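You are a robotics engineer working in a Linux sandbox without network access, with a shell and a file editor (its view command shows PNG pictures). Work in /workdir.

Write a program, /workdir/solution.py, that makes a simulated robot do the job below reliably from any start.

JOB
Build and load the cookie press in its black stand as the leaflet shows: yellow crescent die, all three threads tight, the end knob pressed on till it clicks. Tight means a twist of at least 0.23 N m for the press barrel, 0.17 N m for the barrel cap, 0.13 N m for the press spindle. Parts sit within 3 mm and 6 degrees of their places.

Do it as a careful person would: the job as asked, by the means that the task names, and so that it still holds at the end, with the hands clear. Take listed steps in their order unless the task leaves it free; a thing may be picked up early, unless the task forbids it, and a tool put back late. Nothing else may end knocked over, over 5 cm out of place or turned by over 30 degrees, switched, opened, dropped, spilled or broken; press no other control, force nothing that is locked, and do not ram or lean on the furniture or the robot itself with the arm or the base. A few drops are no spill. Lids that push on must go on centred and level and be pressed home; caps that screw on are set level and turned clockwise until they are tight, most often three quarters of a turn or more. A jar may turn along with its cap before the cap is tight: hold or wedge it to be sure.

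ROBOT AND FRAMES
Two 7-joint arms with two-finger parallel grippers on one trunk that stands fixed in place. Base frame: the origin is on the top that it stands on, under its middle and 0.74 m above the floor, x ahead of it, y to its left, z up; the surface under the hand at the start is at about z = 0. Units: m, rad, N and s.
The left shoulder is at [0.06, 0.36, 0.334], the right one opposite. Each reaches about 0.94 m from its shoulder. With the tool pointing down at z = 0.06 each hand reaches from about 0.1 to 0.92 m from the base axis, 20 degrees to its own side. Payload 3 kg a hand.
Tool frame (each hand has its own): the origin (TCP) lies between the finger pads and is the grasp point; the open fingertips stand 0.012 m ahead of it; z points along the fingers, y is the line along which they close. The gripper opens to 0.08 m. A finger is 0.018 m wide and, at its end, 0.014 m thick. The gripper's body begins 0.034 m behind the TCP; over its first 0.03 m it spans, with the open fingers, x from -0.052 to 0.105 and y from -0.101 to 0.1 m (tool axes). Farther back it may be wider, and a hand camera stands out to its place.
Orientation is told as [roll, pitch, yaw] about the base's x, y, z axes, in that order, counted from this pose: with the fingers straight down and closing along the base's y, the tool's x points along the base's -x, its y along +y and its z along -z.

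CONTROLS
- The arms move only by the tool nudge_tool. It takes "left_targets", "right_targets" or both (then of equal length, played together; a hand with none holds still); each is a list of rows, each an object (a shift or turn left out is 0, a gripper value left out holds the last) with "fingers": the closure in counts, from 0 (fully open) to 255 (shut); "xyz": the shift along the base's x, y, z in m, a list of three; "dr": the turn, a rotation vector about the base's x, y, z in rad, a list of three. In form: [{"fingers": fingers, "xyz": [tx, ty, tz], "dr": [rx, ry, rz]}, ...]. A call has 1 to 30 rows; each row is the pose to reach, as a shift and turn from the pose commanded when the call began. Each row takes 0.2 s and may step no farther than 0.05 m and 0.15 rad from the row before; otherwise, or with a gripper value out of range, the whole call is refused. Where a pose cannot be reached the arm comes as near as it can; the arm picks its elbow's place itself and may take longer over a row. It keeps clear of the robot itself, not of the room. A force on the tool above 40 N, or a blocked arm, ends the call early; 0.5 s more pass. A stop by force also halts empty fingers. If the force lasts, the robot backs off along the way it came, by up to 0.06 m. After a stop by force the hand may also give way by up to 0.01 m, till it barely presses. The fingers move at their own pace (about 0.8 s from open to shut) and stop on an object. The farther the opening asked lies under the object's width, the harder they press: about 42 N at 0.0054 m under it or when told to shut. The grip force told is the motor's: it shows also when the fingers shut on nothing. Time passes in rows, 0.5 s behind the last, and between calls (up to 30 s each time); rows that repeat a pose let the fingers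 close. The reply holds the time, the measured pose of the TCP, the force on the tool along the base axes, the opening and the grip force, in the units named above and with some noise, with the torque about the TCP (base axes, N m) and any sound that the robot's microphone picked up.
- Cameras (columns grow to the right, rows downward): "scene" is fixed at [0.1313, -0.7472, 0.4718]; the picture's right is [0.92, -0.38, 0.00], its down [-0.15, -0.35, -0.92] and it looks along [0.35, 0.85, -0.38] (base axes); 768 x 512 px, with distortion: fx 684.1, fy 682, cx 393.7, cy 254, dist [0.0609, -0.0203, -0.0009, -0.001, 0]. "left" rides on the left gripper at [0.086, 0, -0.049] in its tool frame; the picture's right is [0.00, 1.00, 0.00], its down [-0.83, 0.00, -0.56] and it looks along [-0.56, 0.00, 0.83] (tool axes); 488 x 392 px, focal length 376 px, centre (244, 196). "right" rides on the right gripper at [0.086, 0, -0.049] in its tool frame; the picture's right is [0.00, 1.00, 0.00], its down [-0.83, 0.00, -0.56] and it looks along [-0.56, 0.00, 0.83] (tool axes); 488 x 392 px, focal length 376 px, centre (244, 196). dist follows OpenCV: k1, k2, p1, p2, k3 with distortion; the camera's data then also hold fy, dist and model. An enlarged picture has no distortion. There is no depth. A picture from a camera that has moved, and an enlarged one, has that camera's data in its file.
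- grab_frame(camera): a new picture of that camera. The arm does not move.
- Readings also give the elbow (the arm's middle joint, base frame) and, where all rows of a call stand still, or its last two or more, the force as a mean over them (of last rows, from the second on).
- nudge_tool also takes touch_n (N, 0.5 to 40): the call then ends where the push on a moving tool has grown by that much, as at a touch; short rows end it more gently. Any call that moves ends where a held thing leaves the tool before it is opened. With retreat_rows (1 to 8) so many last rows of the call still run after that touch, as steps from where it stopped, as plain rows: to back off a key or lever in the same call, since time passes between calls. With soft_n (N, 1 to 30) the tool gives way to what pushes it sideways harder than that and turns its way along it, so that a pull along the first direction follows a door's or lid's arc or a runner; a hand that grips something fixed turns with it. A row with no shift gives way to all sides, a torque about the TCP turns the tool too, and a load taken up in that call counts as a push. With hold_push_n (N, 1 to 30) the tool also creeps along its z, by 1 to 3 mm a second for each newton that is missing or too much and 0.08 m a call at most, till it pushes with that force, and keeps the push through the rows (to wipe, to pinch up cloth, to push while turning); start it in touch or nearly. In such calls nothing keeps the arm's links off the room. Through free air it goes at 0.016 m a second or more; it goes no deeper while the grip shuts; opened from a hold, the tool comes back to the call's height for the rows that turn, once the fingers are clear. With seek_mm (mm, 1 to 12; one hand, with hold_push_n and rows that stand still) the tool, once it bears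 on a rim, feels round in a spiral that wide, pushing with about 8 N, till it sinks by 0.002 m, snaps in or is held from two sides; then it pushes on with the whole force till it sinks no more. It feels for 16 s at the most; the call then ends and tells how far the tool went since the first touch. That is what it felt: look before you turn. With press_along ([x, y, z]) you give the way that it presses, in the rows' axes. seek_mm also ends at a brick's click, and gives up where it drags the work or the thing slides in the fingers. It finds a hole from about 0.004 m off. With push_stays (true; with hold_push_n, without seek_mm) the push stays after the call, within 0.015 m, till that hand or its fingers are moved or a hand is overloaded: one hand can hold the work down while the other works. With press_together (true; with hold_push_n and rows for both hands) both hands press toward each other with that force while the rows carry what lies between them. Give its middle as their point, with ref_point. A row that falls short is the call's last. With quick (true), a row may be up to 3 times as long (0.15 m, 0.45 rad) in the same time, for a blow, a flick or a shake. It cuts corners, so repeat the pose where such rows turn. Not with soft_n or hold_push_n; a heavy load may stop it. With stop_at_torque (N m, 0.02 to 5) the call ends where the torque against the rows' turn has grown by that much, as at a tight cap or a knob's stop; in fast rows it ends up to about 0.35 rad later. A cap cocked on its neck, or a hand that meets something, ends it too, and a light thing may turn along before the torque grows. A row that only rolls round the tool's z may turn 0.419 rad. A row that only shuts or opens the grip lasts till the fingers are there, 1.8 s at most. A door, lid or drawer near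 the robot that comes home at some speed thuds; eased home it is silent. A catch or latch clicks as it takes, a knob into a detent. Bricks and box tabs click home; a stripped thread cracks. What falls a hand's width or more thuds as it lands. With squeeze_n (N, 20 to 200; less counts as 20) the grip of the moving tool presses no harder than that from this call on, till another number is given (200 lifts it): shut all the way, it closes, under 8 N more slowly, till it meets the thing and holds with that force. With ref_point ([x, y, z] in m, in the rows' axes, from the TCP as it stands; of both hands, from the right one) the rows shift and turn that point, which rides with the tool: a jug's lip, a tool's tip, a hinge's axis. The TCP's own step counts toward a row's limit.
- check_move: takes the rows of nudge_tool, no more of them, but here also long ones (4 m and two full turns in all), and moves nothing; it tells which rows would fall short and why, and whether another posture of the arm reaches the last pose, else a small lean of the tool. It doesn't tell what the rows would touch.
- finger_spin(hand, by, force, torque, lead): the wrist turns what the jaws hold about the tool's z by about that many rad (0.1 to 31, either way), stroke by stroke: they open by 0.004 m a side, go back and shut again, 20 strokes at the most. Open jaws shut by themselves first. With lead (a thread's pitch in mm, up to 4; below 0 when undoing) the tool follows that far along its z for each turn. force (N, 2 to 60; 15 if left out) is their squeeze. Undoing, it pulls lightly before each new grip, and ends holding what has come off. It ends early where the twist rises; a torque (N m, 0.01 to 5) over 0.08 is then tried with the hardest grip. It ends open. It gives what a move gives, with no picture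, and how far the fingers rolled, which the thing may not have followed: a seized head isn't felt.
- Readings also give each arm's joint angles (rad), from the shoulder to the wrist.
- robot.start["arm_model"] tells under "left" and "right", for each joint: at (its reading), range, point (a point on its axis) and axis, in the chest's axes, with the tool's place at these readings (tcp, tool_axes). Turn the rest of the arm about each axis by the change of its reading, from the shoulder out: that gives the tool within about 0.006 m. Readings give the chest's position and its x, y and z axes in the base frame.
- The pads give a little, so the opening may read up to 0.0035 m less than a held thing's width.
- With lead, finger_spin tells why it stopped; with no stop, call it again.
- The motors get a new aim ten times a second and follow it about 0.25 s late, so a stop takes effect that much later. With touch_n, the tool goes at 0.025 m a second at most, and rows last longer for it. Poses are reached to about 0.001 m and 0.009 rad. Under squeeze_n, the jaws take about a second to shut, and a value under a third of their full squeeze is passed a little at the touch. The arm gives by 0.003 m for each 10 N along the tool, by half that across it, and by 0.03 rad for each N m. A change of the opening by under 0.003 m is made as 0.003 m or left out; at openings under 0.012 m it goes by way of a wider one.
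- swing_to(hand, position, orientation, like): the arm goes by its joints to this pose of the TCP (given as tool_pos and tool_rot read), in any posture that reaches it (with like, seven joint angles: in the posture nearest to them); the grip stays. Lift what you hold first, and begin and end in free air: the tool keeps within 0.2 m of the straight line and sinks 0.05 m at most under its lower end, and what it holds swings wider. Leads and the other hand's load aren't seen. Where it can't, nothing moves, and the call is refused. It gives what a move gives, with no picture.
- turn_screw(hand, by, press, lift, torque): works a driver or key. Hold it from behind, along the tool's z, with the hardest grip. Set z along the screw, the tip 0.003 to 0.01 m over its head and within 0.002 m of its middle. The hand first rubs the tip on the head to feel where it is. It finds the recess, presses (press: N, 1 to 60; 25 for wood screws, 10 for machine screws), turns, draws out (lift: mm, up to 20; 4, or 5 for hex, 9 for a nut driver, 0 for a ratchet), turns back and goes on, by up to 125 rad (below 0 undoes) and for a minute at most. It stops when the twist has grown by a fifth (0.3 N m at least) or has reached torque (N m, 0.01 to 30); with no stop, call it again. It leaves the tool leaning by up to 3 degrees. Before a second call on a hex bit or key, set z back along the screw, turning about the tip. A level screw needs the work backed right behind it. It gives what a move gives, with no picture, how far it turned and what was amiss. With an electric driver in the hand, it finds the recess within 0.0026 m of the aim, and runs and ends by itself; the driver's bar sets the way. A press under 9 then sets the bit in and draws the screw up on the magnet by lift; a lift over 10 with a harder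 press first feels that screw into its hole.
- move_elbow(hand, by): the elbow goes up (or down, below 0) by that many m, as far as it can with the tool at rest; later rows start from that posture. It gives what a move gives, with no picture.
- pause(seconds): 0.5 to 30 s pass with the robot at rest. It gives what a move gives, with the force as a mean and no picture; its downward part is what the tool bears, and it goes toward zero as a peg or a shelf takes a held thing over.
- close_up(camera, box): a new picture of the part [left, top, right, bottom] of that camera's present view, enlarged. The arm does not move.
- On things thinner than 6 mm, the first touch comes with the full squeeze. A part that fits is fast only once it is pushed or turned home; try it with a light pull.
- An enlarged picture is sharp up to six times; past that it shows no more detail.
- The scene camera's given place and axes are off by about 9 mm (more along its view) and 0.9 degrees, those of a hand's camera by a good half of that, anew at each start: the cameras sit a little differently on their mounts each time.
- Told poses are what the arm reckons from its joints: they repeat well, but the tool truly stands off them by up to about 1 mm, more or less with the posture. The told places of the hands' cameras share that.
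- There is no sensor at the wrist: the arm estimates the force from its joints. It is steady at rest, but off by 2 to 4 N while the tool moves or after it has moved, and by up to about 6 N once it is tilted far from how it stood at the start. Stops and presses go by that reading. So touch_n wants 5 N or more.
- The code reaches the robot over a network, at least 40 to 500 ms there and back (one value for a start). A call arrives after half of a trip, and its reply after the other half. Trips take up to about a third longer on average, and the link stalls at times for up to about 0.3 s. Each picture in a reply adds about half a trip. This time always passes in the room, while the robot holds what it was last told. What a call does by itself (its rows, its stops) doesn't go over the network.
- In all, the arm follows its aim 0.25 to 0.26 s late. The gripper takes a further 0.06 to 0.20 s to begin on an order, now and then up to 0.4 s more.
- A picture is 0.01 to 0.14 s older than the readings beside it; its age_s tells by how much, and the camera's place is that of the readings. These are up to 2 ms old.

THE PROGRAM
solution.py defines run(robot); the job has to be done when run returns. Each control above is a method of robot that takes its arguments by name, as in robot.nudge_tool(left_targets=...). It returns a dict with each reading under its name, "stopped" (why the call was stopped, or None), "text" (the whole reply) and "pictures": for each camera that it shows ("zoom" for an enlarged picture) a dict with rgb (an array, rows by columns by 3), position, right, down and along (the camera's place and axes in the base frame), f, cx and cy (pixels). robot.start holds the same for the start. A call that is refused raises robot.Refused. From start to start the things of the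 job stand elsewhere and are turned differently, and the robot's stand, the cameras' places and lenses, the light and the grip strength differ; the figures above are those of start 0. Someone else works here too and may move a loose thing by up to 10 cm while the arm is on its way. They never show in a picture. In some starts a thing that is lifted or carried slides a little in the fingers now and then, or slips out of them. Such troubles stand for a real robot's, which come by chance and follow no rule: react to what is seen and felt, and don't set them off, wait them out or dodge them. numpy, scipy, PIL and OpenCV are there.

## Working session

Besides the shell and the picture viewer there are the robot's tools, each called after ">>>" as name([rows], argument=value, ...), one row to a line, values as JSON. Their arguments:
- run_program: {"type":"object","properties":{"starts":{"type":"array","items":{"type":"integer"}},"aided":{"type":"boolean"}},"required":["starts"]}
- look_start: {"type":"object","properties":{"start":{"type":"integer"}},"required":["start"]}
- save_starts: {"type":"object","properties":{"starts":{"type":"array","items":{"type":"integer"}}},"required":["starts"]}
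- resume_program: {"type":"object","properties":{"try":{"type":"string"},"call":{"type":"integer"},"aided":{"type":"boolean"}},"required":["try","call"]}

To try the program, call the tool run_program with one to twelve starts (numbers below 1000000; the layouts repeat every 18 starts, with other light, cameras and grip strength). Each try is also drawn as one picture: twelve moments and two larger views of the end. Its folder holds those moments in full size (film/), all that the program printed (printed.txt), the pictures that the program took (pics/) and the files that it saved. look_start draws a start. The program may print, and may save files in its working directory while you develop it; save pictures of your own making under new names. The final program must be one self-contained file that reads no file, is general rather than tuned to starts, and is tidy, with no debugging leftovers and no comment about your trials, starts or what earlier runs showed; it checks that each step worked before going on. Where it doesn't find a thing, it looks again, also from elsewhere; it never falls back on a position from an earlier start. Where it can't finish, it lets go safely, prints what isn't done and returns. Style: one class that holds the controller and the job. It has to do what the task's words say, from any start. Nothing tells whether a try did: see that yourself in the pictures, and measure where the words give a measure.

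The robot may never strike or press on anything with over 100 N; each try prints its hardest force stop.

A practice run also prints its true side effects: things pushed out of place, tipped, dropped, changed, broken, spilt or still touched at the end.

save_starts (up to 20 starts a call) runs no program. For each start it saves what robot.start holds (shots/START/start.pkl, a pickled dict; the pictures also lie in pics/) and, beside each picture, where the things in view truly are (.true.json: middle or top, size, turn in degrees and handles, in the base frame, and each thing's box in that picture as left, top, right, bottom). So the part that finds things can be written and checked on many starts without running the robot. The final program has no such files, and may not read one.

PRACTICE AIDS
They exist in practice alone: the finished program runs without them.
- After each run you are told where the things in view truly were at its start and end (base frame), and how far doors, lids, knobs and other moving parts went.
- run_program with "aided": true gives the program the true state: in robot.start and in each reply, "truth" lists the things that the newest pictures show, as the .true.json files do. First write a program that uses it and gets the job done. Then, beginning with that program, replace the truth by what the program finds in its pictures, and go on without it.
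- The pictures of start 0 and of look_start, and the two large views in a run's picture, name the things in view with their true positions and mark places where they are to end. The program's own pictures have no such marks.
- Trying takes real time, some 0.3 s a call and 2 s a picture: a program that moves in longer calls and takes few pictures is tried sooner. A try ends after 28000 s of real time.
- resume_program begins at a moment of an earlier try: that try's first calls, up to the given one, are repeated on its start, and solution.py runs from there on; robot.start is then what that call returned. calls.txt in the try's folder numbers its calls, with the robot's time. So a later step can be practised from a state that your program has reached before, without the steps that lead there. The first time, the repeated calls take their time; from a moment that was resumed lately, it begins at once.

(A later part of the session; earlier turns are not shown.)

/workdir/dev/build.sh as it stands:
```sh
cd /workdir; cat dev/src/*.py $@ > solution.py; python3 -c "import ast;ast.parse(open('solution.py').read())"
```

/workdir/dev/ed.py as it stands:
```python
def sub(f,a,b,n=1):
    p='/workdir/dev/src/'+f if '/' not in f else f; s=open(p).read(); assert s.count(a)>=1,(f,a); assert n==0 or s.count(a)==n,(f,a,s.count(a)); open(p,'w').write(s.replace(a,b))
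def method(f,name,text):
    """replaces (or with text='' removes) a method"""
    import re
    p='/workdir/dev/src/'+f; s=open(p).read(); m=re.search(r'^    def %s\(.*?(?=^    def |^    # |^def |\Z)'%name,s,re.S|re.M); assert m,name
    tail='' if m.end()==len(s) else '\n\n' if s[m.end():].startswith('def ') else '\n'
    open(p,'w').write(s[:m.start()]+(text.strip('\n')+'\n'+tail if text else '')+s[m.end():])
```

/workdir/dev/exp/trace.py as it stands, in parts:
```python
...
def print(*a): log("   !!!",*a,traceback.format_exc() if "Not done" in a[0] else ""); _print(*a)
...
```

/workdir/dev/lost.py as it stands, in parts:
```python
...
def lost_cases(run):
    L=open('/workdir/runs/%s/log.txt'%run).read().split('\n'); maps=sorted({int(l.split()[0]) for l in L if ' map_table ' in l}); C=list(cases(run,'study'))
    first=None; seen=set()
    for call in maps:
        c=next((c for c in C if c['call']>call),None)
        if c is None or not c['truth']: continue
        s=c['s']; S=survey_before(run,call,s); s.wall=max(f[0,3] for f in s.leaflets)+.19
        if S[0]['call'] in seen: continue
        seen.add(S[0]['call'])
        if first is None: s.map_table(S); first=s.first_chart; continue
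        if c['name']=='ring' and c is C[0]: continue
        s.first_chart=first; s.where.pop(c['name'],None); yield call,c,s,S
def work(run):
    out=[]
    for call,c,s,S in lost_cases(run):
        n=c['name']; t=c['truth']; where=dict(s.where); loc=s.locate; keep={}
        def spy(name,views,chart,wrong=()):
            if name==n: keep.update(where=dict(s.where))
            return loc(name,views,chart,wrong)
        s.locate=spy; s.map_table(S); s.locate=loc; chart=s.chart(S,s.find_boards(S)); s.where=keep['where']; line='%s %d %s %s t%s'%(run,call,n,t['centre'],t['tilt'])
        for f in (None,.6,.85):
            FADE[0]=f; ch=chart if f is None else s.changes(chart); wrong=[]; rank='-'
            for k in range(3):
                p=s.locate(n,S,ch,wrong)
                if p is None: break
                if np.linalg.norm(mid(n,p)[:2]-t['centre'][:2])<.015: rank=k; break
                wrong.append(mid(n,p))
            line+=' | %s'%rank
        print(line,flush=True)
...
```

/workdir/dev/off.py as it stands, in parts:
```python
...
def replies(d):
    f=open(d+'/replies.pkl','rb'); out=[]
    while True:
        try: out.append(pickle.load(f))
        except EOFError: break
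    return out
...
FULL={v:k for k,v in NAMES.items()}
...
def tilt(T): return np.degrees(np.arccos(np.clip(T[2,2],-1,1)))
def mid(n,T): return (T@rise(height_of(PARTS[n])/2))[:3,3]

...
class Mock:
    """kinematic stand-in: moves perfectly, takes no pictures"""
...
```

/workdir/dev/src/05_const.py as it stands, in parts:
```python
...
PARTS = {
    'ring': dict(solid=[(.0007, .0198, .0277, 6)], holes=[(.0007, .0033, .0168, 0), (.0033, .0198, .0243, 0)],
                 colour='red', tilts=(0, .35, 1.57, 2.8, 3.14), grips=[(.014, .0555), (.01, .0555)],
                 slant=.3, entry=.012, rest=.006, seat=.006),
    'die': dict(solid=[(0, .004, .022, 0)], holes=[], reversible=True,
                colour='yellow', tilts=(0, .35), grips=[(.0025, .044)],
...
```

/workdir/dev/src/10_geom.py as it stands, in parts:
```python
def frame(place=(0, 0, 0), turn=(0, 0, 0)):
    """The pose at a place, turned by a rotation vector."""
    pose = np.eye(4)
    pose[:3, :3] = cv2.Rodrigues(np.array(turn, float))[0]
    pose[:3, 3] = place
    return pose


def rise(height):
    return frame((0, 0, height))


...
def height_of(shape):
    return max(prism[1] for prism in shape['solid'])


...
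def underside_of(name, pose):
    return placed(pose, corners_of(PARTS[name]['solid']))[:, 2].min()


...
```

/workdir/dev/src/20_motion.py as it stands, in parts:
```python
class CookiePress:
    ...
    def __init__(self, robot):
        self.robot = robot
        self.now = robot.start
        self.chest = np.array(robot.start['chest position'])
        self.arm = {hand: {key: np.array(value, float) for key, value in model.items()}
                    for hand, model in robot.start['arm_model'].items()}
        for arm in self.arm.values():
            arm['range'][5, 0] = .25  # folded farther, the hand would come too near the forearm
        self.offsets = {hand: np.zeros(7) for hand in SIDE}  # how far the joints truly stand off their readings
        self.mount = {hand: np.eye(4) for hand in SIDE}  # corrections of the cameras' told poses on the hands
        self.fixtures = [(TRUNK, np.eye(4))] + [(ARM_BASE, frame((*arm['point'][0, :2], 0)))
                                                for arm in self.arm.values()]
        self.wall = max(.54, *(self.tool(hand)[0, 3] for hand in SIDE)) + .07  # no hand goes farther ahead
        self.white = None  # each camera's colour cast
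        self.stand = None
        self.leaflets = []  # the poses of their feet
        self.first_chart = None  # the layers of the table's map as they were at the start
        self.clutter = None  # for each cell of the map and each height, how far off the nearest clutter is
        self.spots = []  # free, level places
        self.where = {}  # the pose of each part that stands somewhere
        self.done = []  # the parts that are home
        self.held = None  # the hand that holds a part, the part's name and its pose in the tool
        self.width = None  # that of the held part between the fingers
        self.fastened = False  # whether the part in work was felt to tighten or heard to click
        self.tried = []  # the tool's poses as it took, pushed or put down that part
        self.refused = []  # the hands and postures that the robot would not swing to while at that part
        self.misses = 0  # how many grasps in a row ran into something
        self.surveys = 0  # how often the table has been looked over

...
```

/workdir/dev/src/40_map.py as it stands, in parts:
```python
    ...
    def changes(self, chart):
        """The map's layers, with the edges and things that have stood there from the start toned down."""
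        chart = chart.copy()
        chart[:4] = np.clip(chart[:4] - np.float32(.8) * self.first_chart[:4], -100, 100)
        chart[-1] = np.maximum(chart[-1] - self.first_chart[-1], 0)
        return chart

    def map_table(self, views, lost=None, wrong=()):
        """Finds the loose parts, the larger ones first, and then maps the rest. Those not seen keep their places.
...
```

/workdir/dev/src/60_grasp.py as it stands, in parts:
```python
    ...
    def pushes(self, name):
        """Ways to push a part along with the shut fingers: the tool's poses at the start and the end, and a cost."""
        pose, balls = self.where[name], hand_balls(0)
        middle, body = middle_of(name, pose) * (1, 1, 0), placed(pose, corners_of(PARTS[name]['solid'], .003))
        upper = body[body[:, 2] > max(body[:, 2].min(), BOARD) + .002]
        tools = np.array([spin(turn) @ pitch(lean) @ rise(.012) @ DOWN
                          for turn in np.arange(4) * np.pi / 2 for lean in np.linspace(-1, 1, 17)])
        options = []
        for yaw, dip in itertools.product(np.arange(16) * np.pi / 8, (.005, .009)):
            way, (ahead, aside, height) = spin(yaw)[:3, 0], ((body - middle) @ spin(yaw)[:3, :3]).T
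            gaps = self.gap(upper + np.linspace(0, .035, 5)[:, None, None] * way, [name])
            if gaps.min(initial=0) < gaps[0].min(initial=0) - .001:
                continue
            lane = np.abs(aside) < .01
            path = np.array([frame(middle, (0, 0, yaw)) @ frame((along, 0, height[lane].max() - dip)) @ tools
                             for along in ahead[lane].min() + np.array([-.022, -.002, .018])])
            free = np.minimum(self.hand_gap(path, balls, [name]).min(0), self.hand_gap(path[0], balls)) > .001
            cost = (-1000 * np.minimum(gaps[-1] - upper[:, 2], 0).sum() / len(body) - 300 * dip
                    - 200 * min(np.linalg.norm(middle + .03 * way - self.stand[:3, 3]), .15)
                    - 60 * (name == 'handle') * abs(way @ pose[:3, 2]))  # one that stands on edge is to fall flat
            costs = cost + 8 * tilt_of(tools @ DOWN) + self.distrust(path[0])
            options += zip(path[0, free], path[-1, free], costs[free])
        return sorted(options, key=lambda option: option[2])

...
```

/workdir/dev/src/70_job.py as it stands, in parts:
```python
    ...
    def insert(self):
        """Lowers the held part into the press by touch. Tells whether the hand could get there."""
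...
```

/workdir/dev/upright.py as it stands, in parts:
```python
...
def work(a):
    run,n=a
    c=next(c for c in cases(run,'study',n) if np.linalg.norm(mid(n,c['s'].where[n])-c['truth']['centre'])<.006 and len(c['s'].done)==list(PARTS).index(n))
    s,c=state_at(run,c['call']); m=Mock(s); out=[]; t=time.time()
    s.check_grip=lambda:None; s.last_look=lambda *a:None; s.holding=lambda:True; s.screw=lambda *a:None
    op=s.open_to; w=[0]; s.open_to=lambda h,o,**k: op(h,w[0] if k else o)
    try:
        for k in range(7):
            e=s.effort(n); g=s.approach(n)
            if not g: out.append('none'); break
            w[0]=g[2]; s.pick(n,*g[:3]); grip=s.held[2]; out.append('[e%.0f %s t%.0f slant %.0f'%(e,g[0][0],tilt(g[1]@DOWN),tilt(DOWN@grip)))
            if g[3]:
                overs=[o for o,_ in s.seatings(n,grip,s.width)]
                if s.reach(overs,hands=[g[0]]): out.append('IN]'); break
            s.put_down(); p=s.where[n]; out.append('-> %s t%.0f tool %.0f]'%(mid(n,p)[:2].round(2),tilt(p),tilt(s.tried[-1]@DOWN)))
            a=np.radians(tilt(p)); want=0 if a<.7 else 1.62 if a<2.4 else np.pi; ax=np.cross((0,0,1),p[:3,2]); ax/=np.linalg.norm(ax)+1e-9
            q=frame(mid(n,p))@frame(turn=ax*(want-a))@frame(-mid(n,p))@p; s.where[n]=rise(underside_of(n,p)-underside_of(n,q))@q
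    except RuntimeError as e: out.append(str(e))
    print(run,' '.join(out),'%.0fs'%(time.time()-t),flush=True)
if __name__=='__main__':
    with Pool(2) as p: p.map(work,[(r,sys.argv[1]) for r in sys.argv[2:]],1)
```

```bash
cd /workdir; python3 - <<'E'
import sys; sys.path.insert(0,'dev')
from ed import *
sub('dev/lost.py',"for f in (None,.6,.85):\n            FADE[0]=f; ","for f in (.8,):\n            ")
sub('dev/lost.py',"if first is None: s.map_table(S); first=s.first_chart; continue","""if first is None:
            s.where={}; t0=time.time(); s.map_table(S); first=s.first_chart; T={}
            for r in replies('/workdir/runs/'+run)[:call]:
                if not isinstance(r[2],str): T.update({t['name']:t for t in r[2].get('truth',[])})
            print(run,'first: off',[(n,(mid(n,s.where[n])-T[FULL[n]]['centre']).round(3)) if n in s.where else n for n in PARTS if n not in s.where or np.linalg.norm(mid(n,s.where[n])-T[FULL[n]]['centre'])>.006],'%.0fs'%(time.time()-t0),flush=True); continue""")
E
timeout 570 python3 dev/lost.py 034_start{37,42,43,45,46,47,49,50}
```

```text
034_start37 first: off [] 40s
034_start42 first: off [] 44s
034_start37 266 barrel [0.193, -0.092, 0.052] t156 | 0
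034_start42 246 barrel [0.143, -0.025, 0.048] t0 | 0
034_start37 315 barrel [0.193, -0.092, 0.052] t156 | 0
034_start43 first: off [] 37s
034_start43 265 dough [0.309, 0.212, 0.034] t180 | 0
034_start45 first: off [] 36s
034_start46 first: off [] 39s
034_start45 143 barrel [0.295, 0.383, 0.033] t93 | 0
034_start47 first: off [] 35s
034_start49 first: off [] 35s
034_start49 175 barrel [0.303, 0.431, 0.033] t93 | 0
034_start47 286 barrel [0.262, 0.322, 0.056] t0 | 0
034_start50 first: off [] 26s
```

```bash
cd /workdir; cat > /tmp/u.py <<'E'
src=open('/workdir/dev/upright.py').read().split("if __name__")[0]
src=src.replace("run,n=a","run,n,P=a").replace("m=Mock(s);","m=Mock(s); s.where[n]=P; print(n,mid(n,P),'t%.0f'%tilt(P),end=' ');")
exec(src)
def rest(n,x,y,t,az,z=0):
    p=frame((x,y,0),np.radians(t)*np.array([np.cos(az),np.sin(az),0]))@rise(-height_of(PARTS[n])/2); return rise(z-underside_of(n,p))@p
J=[('034_start42','barrel',rest('barrel',.19,.02,156,1)),('034_start42','barrel',rest('barrel',.42,.1,180,1)),
('034_start42','cap',rest('cap',.33,-.2,180,1,.008)),('034_start42','cap',rest('cap',.22,.02,143,2)),('034_start42','ring',rest('ring',.22,.02,180,2)),
('034_start42','piston',rest('piston',.22,.02,111,0)),('034_start42','piston',rest('piston',.44,-.25,111,4)),('034_start42','spindle',rest('spindle',.2,.0,90,4.7)),('034_start42','spindle',rest('spindle',.44,-.2,90,1.5)),('034_start42','ring',rest('ring',.22,.02,90,2))]
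with Pool(2) as p: p.map(work,J,1)
E
timeout 575 python3 /tmp/u.py
```

```text
barrel [0.42  0.1   0.047] t180 034_start42 [e43 r t30 slant 150 -> [ 0.32 -0.2 ] t100 tool 50] [e35 l t3 slant 90 -> [ 0.32 -0.2 ] t90 tool 0] [e36 l t30 slant 90 -> [0.16 0.04] t10 tool 80] [e2 r t0 slant 0 IN] 27s
barrel [0.19   0.02   0.0522] t156 034_start42 [e37 l t47 slant 110 -> [ 0.32 -0.2 ] t90 tool 20] [e18 r t45 slant 50 -> [ 0.32 -0.2 ] t0 tool 50] [e1 l t0 slant 0 IN] 28s
cap [ 0.33  -0.2    0.023] t180 034_start42 [e37 l t30 slant 150 -> [ 0.28 -0.24] t90 tool 60] [e25 l t37 slant 70 -> [ 0.32 -0.2 ] t20 tool 50] [e2 l t0 slant 0 IN] 23s
cap [0.22   0.02   0.0186] t143 034_start42 [e37 r t3 slant 140 -> [ 0.28 -0.24] t90 tool 50] [e20 l t23 slant 70 -> [ 0.32 -0.2 ] t20 tool 50] [e2 l t0 slant 0 IN] 27s
ring [0.22   0.02   0.0099] t180 034_start42 [e41 l t40 slant 140 -> [ 0.32 -0.2 ] t100 tool 40] [e20 l t33 slant 60 -> [ 0.2  -0.01] t10 tool 50] [e2 l t0 slant 0 IN] 16s
piston [0.22   0.02   0.0147] t111 034_start42 [e93 r t16 slant 120 -> [ 0.28 -0.24] t90 tool 30] [e36 l t17 slant 100 -> [ 0.32 -0.2 ] t90 tool 10] [e19 l t33 slant 60 -> [ 0.28 -0.24] t0 tool 60] [e1 l t0 slant 0 IN] 24s
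spindle [0.2   0.    0.011] t90 034_start42 [e80 r t25 slant 110 -> [0.48 0.26] t90 tool 20] [e8 r t23 slant 70 IN] 13s
piston [ 0.44   -0.25    0.0147] t111 034_start42 [e23 l t21 slant 90 -> [ 0.28 -0.24] t30 tool 60] [e1 l t0 slant 0 IN] 9s
spindle [ 0.44   -0.2     0.0112] t90 034_start42 [e85 l t20 slant 110 -> [ 0.32 -0.2 ] t90 tool 20] [e10 l t3 slant 90 IN] 15s
ring [0.22   0.02   0.0318] t90 034_start42 [e19 r t30 slant 60 -> [ 0.2  -0.01] t10 tool 50] [e3 l t0 slant 0 IN] 12s
```

```bash
cd /workdir; python3 - <<'E'
import sys; sys.path.insert(0,'dev')
from ed import *
sub('20_motion.py',"# the layers of the table's map as they were at the start","# the layers of the table's map before anything was moved")
sub('40_map.py',"with the edges and things that have stood there from the start toned down","with the edges and things that have been there all along toned down")
sub('60_grasp.py',"the tool's poses at the start and the end, and a cost","the tool's poses before and after, and a cost")
E
bash dev/build.sh; awk 'length>120' solution.py; grep -n -i -E '(#|""").*\b(start|starts|run|runs|trial|try|tries|truth)\b' solution.py | cut -c1-160; grep -n -E "open\(|pickle|truth|log\(" solution.py | cut -c1-120; wc -l solution.py; cp -r dev/src dev/old/src_035
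```

```text
618:        """An image of a view, laid on a level grid (x down, y across) that starts at a corner."""
766:            # The fit may have caught on the wrong edges, so it starts anew from all round the best so far.
795:        """The poses of the leaflets' feet, from the five lines that run up each of them."""
1116:                continue  # the hand would run into the part itself
165:    return cv2.GaussianBlur(np.log(np.float32(rgb) + 8), (0, 0), .8) @ np.float32([[0, 1, 0], [1, -1, 0], [0, 1, -1]
801:            grey = cv2.GaussianBlur(np.log(np.float32(view['rgb']).mean(2) + 25), (0, 0), .7)
1557 solution.py
```

>>> run_program(starts=[100,101,102,103,104,105,106,107,108,109,110,111])

```text
start 100: the program ran to its end; ended at 1449 s after 457 calls; force stops 0; side effects: none; picture: runs/035_start100/film.png
truly, at the start (base frame, m): nose ring middle [0.293, 0.18, 0.018], turned -179.0 degrees; crescent die middle [0.179, 0.214, 0.018], turned -85.0 degrees; dough log middle [0.238, 0.277, 0.034], turned 112.0 degrees; press piston middle [0.245, -0.217, 0.028], turned 119.0 degrees; cross handle middle [0.305, -0.293, 0.012], turned 92.0 degrees; press barrel middle [0.303, 0.402, 0.025], turned 65.0 degrees; barrel cap middle [0.271, -0.075, 0.023], turned 110.0 degrees; press spindle middle [0.252, -0.268, 0.063], turned -87.0 degrees; end knob middle [0.073, -0.161, 0.01], turned 88.0 degrees; cookie press leaflet middle [0.454, 0.02, 0.133], turned -95.0 degrees; thumb nut middle [0.36, 0.42, 0.008], turned -90.0 degrees; die board middle [0.224, 0.218, 0.008], turned -85.0 degrees; upper bearing block middle [0.294, 0.457, 0.019], turned -94.0 degrees; spindle board middle [0.209, -0.185, 0.019], turned -87.0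 degrees; dough chute middle [0.37, 0.53, 0.017], turned -90.0 degrees; flower die middle [0.187, 0.129, 0.018], turned -85.0 degrees
truly, at the end (base frame, m): nose ring middle [0.23, 0.03, 0.016], turned -150.0 degrees; crescent die middle [0.23, 0.03, 0.011], turned -68.0 degrees; dough log middle [0.232, 0.029, 0.039], turned 123.0 degrees; cross handle middle [0.23, 0.03, 0.198], turned 174.0 degrees; press barrel middle [0.23, 0.03, 0.06], turned -110.0 degrees; barrel cap middle [0.23, 0.03, 0.111], turned 100.0 degrees; press spindle middle [0.23, 0.03, 0.16], turned -126.0 degrees; end knob middle [0.23, 0.03, 0.214], turned -152.0 degrees; dough roller leaflet middle [0.534, 0.72, 0.133], turned -90.0 degrees; dough chute middle [0.37, 0.91, 0.017], turned -90.0 degrees; bridge bar middle [0.367, 0.72, 0.006], turned -90.0 degrees
The press is built and loaded.

start 101: the program ran to its end; ended at 1697 s after 549 calls; force stops 0; side effects: none; picture: runs/035_start101/film.png
truly, at the start (base frame, m): nose ring middle [0.295, 0.121, 0.015], turned 173.0 degrees; crescent die middle [0.208, 0.255, 0.018], turned -86.0 degrees; dough log middle [0.393, 0.219, 0.017], turned 95.0 degrees; press piston middle [0.238, -0.052, 0.028], turned -177.0 degrees; cross handle middle [0.23, -0.219, 0.015], turned -54.0 degrees; press barrel middle [0.387, 0.387, 0.025], turned 23.0 degrees; barrel cap middle [0.35, -0.111, 0.023], turned 115.0 degrees; press spindle middle [0.31, -0.26, 0.063], turned -90.0 degrees; end knob middle [0.236, -0.335, 0.009], turned -119.0 degrees; cookie press leaflet middle [0.56, 0.023, 0.133], turned -95.0 degrees; spindle board middle [0.27, -0.175, 0.019], turned -90.0 degrees; thumb nut middle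 [0.41, 0.42, 0.008], turned -90.0 degrees; die board middle [0.253, 0.258, 0.008], turned -86.0 degrees; flower die middle [0.214, 0.17, 0.018], turned -86.0 degrees
truly, at the end (base frame, m): nose ring middle [0.28, 0.03, 0.016], turned 151.0 degrees; crescent die middle [0.28, 0.031, 0.011], turned -102.0 degrees; dough log middle [0.282, 0.029, 0.039], turned -22.0 degrees; press piston middle [0.28, 0.03, 0.085], turned 176.0 degrees; cross handle middle [0.28, 0.03, 0.198], turned -29.0 degrees; press barrel middle [0.28, 0.03, 0.06], turned -111.0 degrees; barrel cap middle [0.28, 0.03, 0.112], turned 128.0 degrees; press spindle middle [0.28, 0.03, 0.16], turned -149.0 degrees; end knob middle [0.28, 0.03, 0.214], turned 177.0 degrees; plain roller middle [0.306, 0.979, 0.036], turned -90.0 degrees; dough roller leaflet middle [0.584, 0.72, 0.133], turned -90.0 degrees; handwheel roller middle [0.216, 0.97, 0.036], turned -90.0 degrees; bridge bar middle [0.417, 0.72, 0.006], turned -90.0 degrees
The press is built and loaded.

start 102: the program ran to its end; ended at 1357 s after 476 calls; force stops 0; side effects: none; picture: runs/035_start102/film.png
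truly, at the start (base frame, m): nose ring middle [0.316, 0.129, 0.018], turned 178.0 degrees; crescent die middle [0.21, 0.247, 0.018], turned -94.0 degrees; dough log middle [0.274, 0.359, 0.034], turned 73.0 degrees; press piston middle [0.209, -0.161, 0.028], turned -72.0 degrees; cross handle middle [0.229, -0.263, 0.015], turned -92.0 degrees; press barrel middle [0.34, 0.347, 0.033], turned 95.0 degrees; barrel cap middle [0.295, -0.068, 0.023], turned 95.0 degrees; press spindle middle [0.321, -0.276, 0.063], turned -89.0 degrees; end knob middle [0.362, -0.286, 0.017], turned -112.0 degrees; cookie press leaflet middle [0.528, 0.149, 0.133], turned -83.0 degrees; spindle board middle [0.279, -0.192, 0.019], turned -89.0 degrees; thumb nut middle [0.41, 0.42, 0.008], turned -90.0 degrees; die board middle [0.255, 0.245, 0.008], turned -94.0 degrees; upper bearing block middle [0.343, 0.455, 0.019], turned -90.0 degrees; flower die middle [0.205, 0.163, 0.018], turned -94.0 degrees; star die middle [0.216, 0.332, 0.018], turned -94.0 degrees
truly, at the end (base frame, m): nose ring middle [0.28, 0.029, 0.016], turned -150.0 degrees; crescent die middle [0.279, 0.03, 0.011], turned -91.0 degrees; dough log middle [0.281, 0.03, 0.039], turned 134.0 degrees; press piston middle [0.28, 0.03, 0.085], turned -63.0 degrees; cross handle middle [0.28, 0.03, 0.198], turned -63.0 degrees; press barrel middle [0.28, 0.029, 0.06], turned 83.0 degrees; barrel cap middle [0.28, 0.029, 0.111], turned 94.0 degrees; press spindle middle [0.28, 0.029, 0.16], turned -122.0 degrees; end knob middle [0.28, 0.029, 0.214], turned -82.0 degrees; dough roller leaflet middle [0.584, 0.72, 0.133], turned -90.0 degrees; bridge bar middle [0.417, 0.72, 0.006], turned -90.0 degrees
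The press is built and loaded.

start 103: the program did not end by itself; ended at 113 s after 64 calls; force stops 0; side effects: none; picture: runs/035_start103/film.png
truly, at the start (base frame, m): nose ring middle [0.387, 0.268, 0.015], turned -154.0 degrees; crescent die middle [0.233, 0.342, 0.018], turned -84.0 degrees; dough log middle [0.415, 0.361, 0.017], turned 94.0 degrees; press piston middle [0.247, -0.028, 0.028], turned -19.0 degrees; cross handle middle [0.31, -0.107, 0.015], turned -7.0 degrees; press barrel middle [0.296, 0.463, 0.033], turned -166.0 degrees; barrel cap middle [0.352, 0.064, 0.022], turned -61.0 degrees; press spindle middle [0.36, -0.16, 0.063], turned -90.0 degrees; end knob middle [0.369, -0.215, 0.009], turned 92.0 degrees; thumb nut middle [0.46, 0.52, 0.008], turned -90.0 degrees; upper bearing block middle [0.393, 0.555, 0.019], turned -90.0 degrees; cookie press leaflet middle [0.589, 0.16, 0.133], turned -81.0 degrees; dough chute middle [0.47, 0.63, 0.017], turned -90.0 degrees; middle bearing block middle [0.325, 0.555, 0.021], turned -90.0 degrees; upper bearing block middle [0.393, 0.625, 0.019], turned -90.0 degrees; die board middle [0.278, 0.347, 0.008], turned -84.0 degrees
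truly, at the end (base frame, m): nose ring middle [0.387, 0.268, 0.015], turned -154.0 degrees; crescent die middle [0.233, 0.342, 0.018], turned -84.0 degrees; dough log middle [0.415, 0.361, 0.017], turned 94.0 degrees; press piston middle [0.247, -0.028, 0.028], turned -19.0 degrees; cross handle middle [0.31, -0.107, 0.015], turned -7.0 degrees; press barrel middle [0.296, 0.463, 0.033], turned -166.0 degrees; barrel cap middle [0.352, 0.064, 0.022], turned -61.0 degrees; press spindle middle [0.36, -0.16, 0.063], turned -90.0 degrees; end knob middle [0.369, -0.215, 0.009], turned 92.0 degrees; spindle board middle [0.32, -0.075, 0.019], turned -90.0 degrees; flower die middle [0.242, 0.258, 0.018], turned -84.0 degrees; cookie press leaflet middle [0.589, 0.16, 0.133], turned -81.0 degrees; die board middle [0.278, 0.347, 0.008], turned -84.0 degrees; star die middle [0.224, 0.427, 0.018], turned -84.0 degrees

start 104: the program ran to its end; ended at 1513 s after 548 calls; force stops 0; side effects: none; picture: runs/035_start104/film.png
truly, at the start (base frame, m): nose ring middle [0.322, 0.207, 0.018], turned -86.0 degrees; crescent die middle [0.214, 0.326, 0.018], turned -89.0 degrees; dough log middle [0.315, 0.341, 0.034], turned -166.0 degrees; press piston middle [0.366, -0.105, 0.025], turned 170.0 degrees; cross handle middle [0.251, -0.134, 0.015], turned 87.0 degrees; press barrel middle [0.344, 0.47, 0.025], turned 63.0 degrees; barrel cap middle [0.367, 0.038, 0.02], turned -77.0 degrees; press spindle middle [0.31, -0.16, 0.063], turned -90.0 degrees; end knob middle [0.283, -0.211, 0.012], turned 169.0 degrees; cookie press leaflet middle [0.562, 0.148, 0.133], turned -91.0 degrees; thumb nut middle [0.41, 0.52, 0.008], turned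 -90.0 degrees; die board middle [0.259, 0.327, 0.008], turned -89.0 degrees; upper bearing block middle [0.343, 0.555, 0.019], turned -90.0 degrees
truly, at the end (base frame, m): nose ring middle [0.28, 0.13, 0.016], turned -89.0 degrees; crescent die middle [0.28, 0.13, 0.011], turned -37.0 degrees; dough log middle [0.281, 0.129, 0.039], turned -168.0 degrees; press piston middle [0.281, 0.13, 0.085], turned -177.0 degrees; cross handle middle [0.28, 0.13, 0.198], turned 142.0 degrees; press barrel middle [0.28, 0.13, 0.06], turned -84.0 degrees; barrel cap middle [0.28, 0.13, 0.111], turned -53.0 degrees; press spindle middle [0.28, 0.13, 0.16], turned -155.0 degrees; end knob middle [0.28, 0.13, 0.214], turned -173.0 degrees; dough roller leaflet middle [0.584, 0.82, 0.133], turned -90.0 degrees; bridge bar middle [0.417, 0.82, 0.006], turned -90.0 degrees
The press is built and loaded.

start 105: the program ran to its end; ended at 1613 s after 563 calls; force stops 0; side effects: none; picture: runs/035_start105/film.png
truly, at the start (base frame, m): nose ring middle [0.36, 0.172, 0.016], turned -33.0 degrees; crescent die middle [0.225, 0.285, 0.018], turned -90.0 degrees; dough log middle [0.31, 0.285, 0.034], turned -90.0 degrees; press piston middle [0.172, -0.093, 0.024], turned -130.0 degrees; cross handle middle [0.231, -0.261, 0.015], turned 112.0 degrees; press barrel middle [0.32, 0.423, 0.031], turned 120.0 degrees; barrel cap middle [0.338, -0.014, 0.022], turned 2.0 degrees; press spindle middle [0.314, -0.217, 0.063], turned -89.0 degrees; end knob middle [0.298, -0.169, 0.017], turned -74.0 degrees; cookie press leaflet middle [0.518, 0.184, 0.133], turned -89.0 degrees; spindle board middle [0.272, -0.133, 0.019], turned -89.0 degrees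; thumb nut middle [0.41, 0.47, 0.008], turned -90.0 degrees; die board middle [0.27, 0.285, 0.008], turned -90.0 degrees; upper bearing block middle [0.343, 0.505, 0.019], turned -90.0 degrees; flower die middle [0.225, 0.2, 0.018], turned -90.0 degrees; star die middle [0.225, 0.37, 0.018], turned -90.0 degrees
truly, at the end (base frame, m): nose ring middle [0.28, 0.08, 0.016], turned 89.0 degrees; cross handle middle [0.28, 0.08, 0.198], turned -38.0 degrees; press barrel middle [0.28, 0.08, 0.06], turned -41.0 degrees; barrel cap middle [0.28, 0.08, 0.112], turned 9.0 degrees; press spindle middle [0.28, 0.08, 0.16], turned -164.0 degrees; end knob middle [0.28, 0.08, 0.214], turned -48.0 degrees; dough roller leaflet middle [0.584, 0.77, 0.133], turned -90.0 degrees
Trying again: the knob is no longer where it was
The press is built and loaded.

start 106: the program did not end by itself; ended at 139 s after 70 calls; force stops 0; side effects: none; picture: runs/035_start106/film.png
truly, at the start (base frame, m): nose ring middle [0.379, 0.186, 0.017], turned -147.0 degrees; crescent die middle [0.237, 0.277, 0.018], turned -85.0 degrees; dough log middle [0.342, 0.298, 0.034], turned 1.0 degrees; press piston middle [0.22, -0.034, 0.024], turned -82.0 degrees; cross handle middle [0.29, -0.181, 0.015], turned -1.0 degrees; press barrel middle [0.354, 0.462, 0.025], turned 72.0 degrees; barrel cap middle [0.418, -0.023, 0.02], turned 162.0 degrees; press spindle middle [0.36, -0.21, 0.063], turned -90.0 degrees; end knob middle [0.291, -0.281, 0.009], turned -32.0 degrees; cookie press leaflet middle [0.606, 0.122, 0.133], turned -97.0 degrees; thumb nut middle [0.46, 0.47, 0.008], turned -90.0 degrees; upper bearing block middle [0.393, 0.505, 0.019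], turned -90.0 degrees; dough chute middle [0.47, 0.58, 0.017], turned -90.0 degrees; die board middle [0.282, 0.282, 0.008], turned -85.0 degrees; middle bearing block middle [0.325, 0.507, 0.021], turned -93.0 degrees; upper bearing block middle [0.393, 0.575, 0.019], turned -90.0 degrees
truly, at the end (base frame, m): nose ring middle [0.379, 0.186, 0.017], turned -147.0 degrees; crescent die middle [0.237, 0.277, 0.018], turned -85.0 degrees; dough log middle [0.342, 0.298, 0.034], turned 1.0 degrees; press piston middle [0.22, -0.034, 0.024], turned -82.0 degrees; cross handle middle [0.29, -0.181, 0.015], turned -1.0 degrees; press barrel middle [0.354, 0.462, 0.025], turned 72.0 degrees; barrel cap middle [0.418, -0.023, 0.02], turned 162.0 degrees; flower die middle [0.245, 0.193, 0.018], turned -85.0 degrees; die board middle [0.282, 0.282, 0.008], turned -85.0 degrees; spindle board middle [0.32, -0.125, 0.019], turned -90.0 degrees; cookie press leaflet middle [0.606, 0.122, 0.133], turned -97.0 degrees; star die middle [0.229, 0.362, 0.018], turned -85.0 degrees; thumb nut middle [0.46, 0.47, 0.008], turned -90.0 degrees; middle bearing block middle [0.325, 0.507, 0.021], turned -93.0 degrees

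start 107: the program did not end by itself; ended at 130 s after 70 calls; force stops 0; side effects: none; picture: runs/035_start107/film.png
truly, at the start (base frame, m): nose ring middle [0.398, 0.099, 0.015], turned 144.0 degrees; crescent die middle [0.275, 0.235, 0.018], turned -90.0 degrees; dough log middle [0.376, 0.182, 0.034], turned 140.0 degrees; press piston middle [0.244, -0.192, 0.028], turned -151.0 degrees; cross handle middle [0.305, -0.276, 0.015], turned -11.0 degrees; press barrel middle [0.36, 0.361, 0.031], turned -152.0 degrees; barrel cap middle [0.38, -0.182, 0.023], turned 113.0 degrees; press spindle middle [0.377, -0.255, 0.063], turned -76.0 degrees; end knob middle [0.296, -0.179, 0.017], turned 0.0 degrees; cookie press leaflet middle [0.597, 0.112, 0.133], turned -96.0 degrees; spindle board middle [0.318, -0.182, 0.019], turned -76.0 degrees; thumb nut middle [0.46, 0.42, 0.008], turned -90.0 degrees; die board middle [0.32, 0.235, 0.008], turned -90.0 degrees; flower die middle [0.275, 0.15, 0.018], turned -90.0 degrees
truly, at the end (base frame, m): nose ring middle [0.398, 0.099, 0.015], turned 144.0 degrees; crescent die middle [0.275, 0.235, 0.018], turned -90.0 degrees; dough log middle [0.376, 0.182, 0.034], turned 140.0 degrees; press piston middle [0.244, -0.192, 0.028], turned -151.0 degrees; cross handle middle [0.305, -0.276, 0.015], turned -11.0 degrees; press barrel middle [0.36, 0.361, 0.031], turned -152.0 degrees; barrel cap middle [0.38, -0.182, 0.023], turned 113.0 degrees; press spindle middle [0.377, -0.255, 0.063], turned -76.0 degrees; end knob middle [0.296, -0.179, 0.017], turned 0.0 degrees; flower die middle [0.275, 0.15, 0.018], turned -90.0 degrees; die board middle [0.32, 0.235, 0.008], turned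 -90.0 degrees; spindle board middle [0.318, -0.182, 0.019], turned -76.0 degrees; cookie press leaflet middle [0.597, 0.112, 0.133], turned -96.0 degrees; star die middle [0.275, 0.32, 0.018], turned -90.0 degrees; thumb nut middle [0.46, 0.42, 0.008], turned -90.0 degrees; middle bearing block middle [0.325, 0.455, 0.021], turned -90.0 degrees

start 108: the program ran to its end; ended at 2166 s after 735 calls; force stops 0; side effects: none; picture: runs/035_start108/film.png
truly, at the start (base frame, m): nose ring middle [0.386, 0.198, 0.017], turned -91.0 degrees; crescent die middle [0.236, 0.268, 0.018], turned -80.0 degrees; dough log middle [0.337, 0.276, 0.034], turned -172.0 degrees; press piston middle [0.286, 0.015, 0.024], turned -31.0 degrees; cross handle middle [0.224, -0.14, 0.012], turned -108.0 degrees; press barrel middle [0.327, 0.362, 0.033], turned -59.0 degrees; barrel cap middle [0.362, -0.007, 0.023], turned 114.0 degrees; press spindle middle [0.36, -0.21, 0.063], turned -90.0 degrees; end knob middle [0.415, -0.22, 0.012], turned -83.0 degrees; cookie press leaflet middle [0.574, 0.05, 0.133], turned -81.0 degrees; spindle board middle [0.32, -0.125, 0.019], turned -90.0 degrees; thumb nut middle [0.46, 0.47, 0.008], turned -90.0 degrees; upper bearing block middle [0.393, 0.505, 0.019], turned -90.0 degrees; dough chute middle [0.47, 0.58, 0.017], turned -90.0 degrees; middle bearing block middle [0.325, 0.505, 0.021], turned -90.0 degrees; upper bearing block middle [0.393, 0.575, 0.019], turned -90.0 degrees
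truly, at the end (base frame, m): nose ring middle [0.33, 0.08, 0.016], turned -30.0 degrees; dough log middle [0.332, 0.079, 0.039], turned 155.0 degrees; cross handle middle [0.338, -0.019, 0.015], turned -39.0 degrees; press barrel middle [0.33, 0.08, 0.06], turned -134.0 degrees; barrel cap middle [0.33, 0.08, 0.111], turned 110.0 degrees; press spindle middle [0.33, 0.08, 0.16], turned -125.0 degrees; end knob middle [0.33, 0.08, 0.214], turned -47.0 degrees; bridge bar middle [0.467, 0.77, 0.006], turned -90.0 degrees; handwheel roller middle [0.266, 1.02, 0.036], turned -90.0 degrees; plain roller middle [0.356, 1.029, 0.036], turned -90.0 degrees
Trying again: the cap did not come up with the hand
Trying again: the left hand did not get to its place: stopped in row 1 (left hand): the held thing left the tool; the commanded pose is now the measured one
Trying again: the knob did not go in
Trying again: the knob did not go in
The press is built and loaded.

start 109: the program ran to its end; ended at 1410 s after 524 calls; force stops 0; side effects: none; picture: runs/035_start109/film.png
truly, at the start (base frame, m): nose ring middle [0.37, 0.082, 0.018], turned -31.0 degrees; crescent die middle [0.245, 0.173, 0.018], turned -92.0 degrees; dough log middle [0.343, 0.176, 0.034], turned -114.0 degrees; press piston middle [0.222, -0.125, 0.025], turned 129.0 degrees; cross handle middle [0.266, -0.263, 0.015], turned -151.0 degrees; press barrel middle [0.38, 0.365, 0.025], turned -135.0 degrees; barrel cap middle [0.38, -0.113, 0.023], turned -38.0 degrees; press spindle middle [0.36, -0.31, 0.063], turned -90.0 degrees; end knob middle [0.453, -0.227, 0.009], turned -61.0 degrees; cookie press leaflet middle [0.582, -0.031, 0.133], turned -96.0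 degrees; spindle board middle [0.32, -0.225, 0.019], turned -90.0 degrees; die board middle [0.29, 0.172, 0.008], turned -92.0 degrees; thumb nut middle [0.46, 0.37, 0.008], turned -90.0 degrees; flower die middle [0.242, 0.088, 0.018], turned -92.0 degrees
truly, at the end (base frame, m): nose ring middle [0.33, -0.02, 0.016], turned -31.0 degrees; crescent die middle [0.331, -0.019, 0.011], turned -110.0 degrees; dough log middle [0.33, -0.019, 0.039], turned -146.0 degrees; press piston middle [0.331, -0.02, 0.085], turned -165.0 degrees; cross handle middle [0.266, -0.263, 0.015], turned -151.0 degrees; press barrel middle [0.33, -0.02, 0.06], turned 136.0 degrees; barrel cap middle [0.33, -0.02, 0.111], turned -55.0 degrees; press spindle middle [0.361, -0.31, 0.063], turned -93.0 degrees; end knob middle [0.453, -0.227, 0.009], turned -61.0 degrees; dough chute middle [0.47, 0.86, 0.017], turned -90.0 degrees
Trying again: the spindle did not come up with the hand
Not done: spindle, handle, knob (the spindle was not found)

start 110: the program ran to its end; ended at 1294 s after 442 calls; force stops 0; side effects: none; picture: runs/035_start110/film.png
truly, at the start (base frame, m): nose ring middle [0.381, 0.237, 0.018], turned 143.0 degrees; crescent die middle [0.243, 0.293, 0.018], turned -74.0 degrees; dough log middle [0.3, 0.331, 0.034], turned 92.0 degrees; press piston middle [0.308, -0.245, 0.028], turned -141.0 degrees; cross handle middle [0.237, -0.067, 0.013], turned 37.0 degrees; press barrel middle [0.337, 0.416, 0.031], turned -52.0 degrees; barrel cap middle [0.417, -0.071, 0.023], turned 107.0 degrees; press spindle middle [0.377, -0.219, 0.063], turned -88.0 degrees; end knob middle [0.313, -0.136, 0.017], turned -68.0 degrees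; cookie press leaflet middle [0.599, 0.027, 0.133], turned -87.0 degrees; spindle board middle [0.335, -0.135, 0.019], turned -88.0 degrees; thumb nut middle [0.46, 0.47, 0.008], turned -90.0 degrees; upper bearing block middle [0.393, 0.505, 0.019], turned -90.0 degrees; dough chute middle [0.47, 0.58, 0.017], turned -90.0 degrees; middle bearing block middle [0.325, 0.505, 0.021], turned -90.0 degrees
truly, at the end (base frame, m): nose ring middle [0.33, 0.08, 0.016], turned -90.0 degrees; crescent die middle [0.329, 0.08, 0.011], turned -74.0 degrees; dough log middle [0.331, 0.079, 0.039], turned 61.0 degrees; cross handle middle [0.33, 0.08, 0.198], turned 102.0 degrees; press barrel middle [0.33, 0.08, 0.06], turned -138.0 degrees; barrel cap middle [0.33, 0.08, 0.112], turned 101.0 degrees; press spindle middle [0.33, 0.08, 0.16], turned -138.0 degrees; end knob middle [0.33, 0.079, 0.215], turned -31.0 degrees; bridge bar middle [0.467, 0.77, 0.006], turned -90.0 degrees
The press is built and loaded.

start 111: the program did not end by itself; ended at 131 s after 71 calls; force stops 0; side effects: none; picture: runs/035_start111/film.png
truly, at the start (base frame, m): nose ring middle [0.344, 0.008, 0.01], turned 130.0 degrees; crescent die middle [0.185, 0.13, 0.018], turned -94.0 degrees; dough log middle [0.31, 0.143, 0.034], turned 176.0 degrees; press piston middle [0.255, -0.417, 0.024], turned -9.0 degrees; cross handle middle [0.281, -0.156, 0.015], turned 149.0 degrees; press barrel middle [0.275, 0.209, 0.056], turned -94.0 degrees; barrel cap middle [0.171, -0.182, 0.02], turned -85.0 degrees; press spindle middle [0.31, -0.36, 0.063], turned -90.0 degrees; end knob middle [0.365, -0.185, 0.012], turned -173.0 degrees; cookie press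 leaflet middle [0.523, 0.025, 0.133], turned -84.0 degrees; spindle board middle [0.27, -0.275, 0.019], turned -90.0 degrees; thumb nut middle [0.41, 0.32, 0.008], turned -90.0 degrees; upper bearing block middle [0.343, 0.355, 0.019], turned -90.0 degrees
truly, at the end (base frame, m): nose ring middle [0.344, 0.008, 0.01], turned 130.0 degrees; crescent die middle [0.185, 0.13, 0.018], turned -94.0 degrees; dough log middle [0.31, 0.143, 0.034], turned 176.0 degrees; press piston middle [0.255, -0.417, 0.024], turned -9.0 degrees; cross handle middle [0.281, -0.156, 0.015], turned 149.0 degrees; press barrel middle [0.275, 0.209, 0.056], turned -94.0 degrees; barrel cap middle [0.171, -0.182, 0.02], turned -85.0 degrees; end knob middle [0.365, -0.185, 0.012], turned -173.0 degrees; flower die middle [0.179, 0.045, 0.018], turned -94.0 degrees; cookie press leaflet middle [0.523, 0.025, 0.133], turned -84.0 degrees; die board middle [0.23, 0.127, 0.008], turned -94.0 degrees; spindle board middle [0.27, -0.275, 0.019], turned -90.0 degrees; star die middle [0.191, 0.215, 0.018], turned -94.0 degrees; thumb nut middle [0.41, 0.32, 0.008], turned -90.0 degrees; middle bearing block middle [0.275, 0.355, 0.021], turned -90.0 degrees; upper bearing block middle [0.343, 0.355, 0.019], turned -90.0 degrees
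```

```bash
cd /workdir; ls; ls runs | tail -30; free -m; nproc; for s in 103 106 107 111; do echo == $s; cat runs/035_start$s/printed.txt | tail -5; tail -3 runs/035_start$s/calls.txt | cut -c1-200; done; dmesg 2>/dev/null | tail
```

```text
dev
m.png
m0.png
m1.png
m2.png
pics
runs
shots
solution.py
start0
029_start52
030_start29
030_start32
030_start34
031_start36
031_start38
031_start40
031_start41
032_start41
033_start40
034_start37
034_start42
034_start43
034_start45
034_start46
034_start47
034_start49
034_start50
035_start100
035_start101
035_start102
035_start103
035_start104
035_start105
035_start106
035_start107
035_start108
035_start109
035_start110
035_start111
               total        used        free      shared  buff/cache   available
Mem:            3984         264        3809          13          69        3720
Swap:              0           0           0
2
== 103
62 106.2 s close_up
63 112.4 s swing_to
64 112.5 s close_up
== 106
68 136.9 s swing_to
69 138.2 s swing_to
70 138.4 s close_up
== 107
68 127.7 s swing_to
69 129.3 s swing_to
70 129.5 s close_up
== 111
69 128.5 s swing_to
70 130.3 s swing_to
71 130.5 s close_up
```

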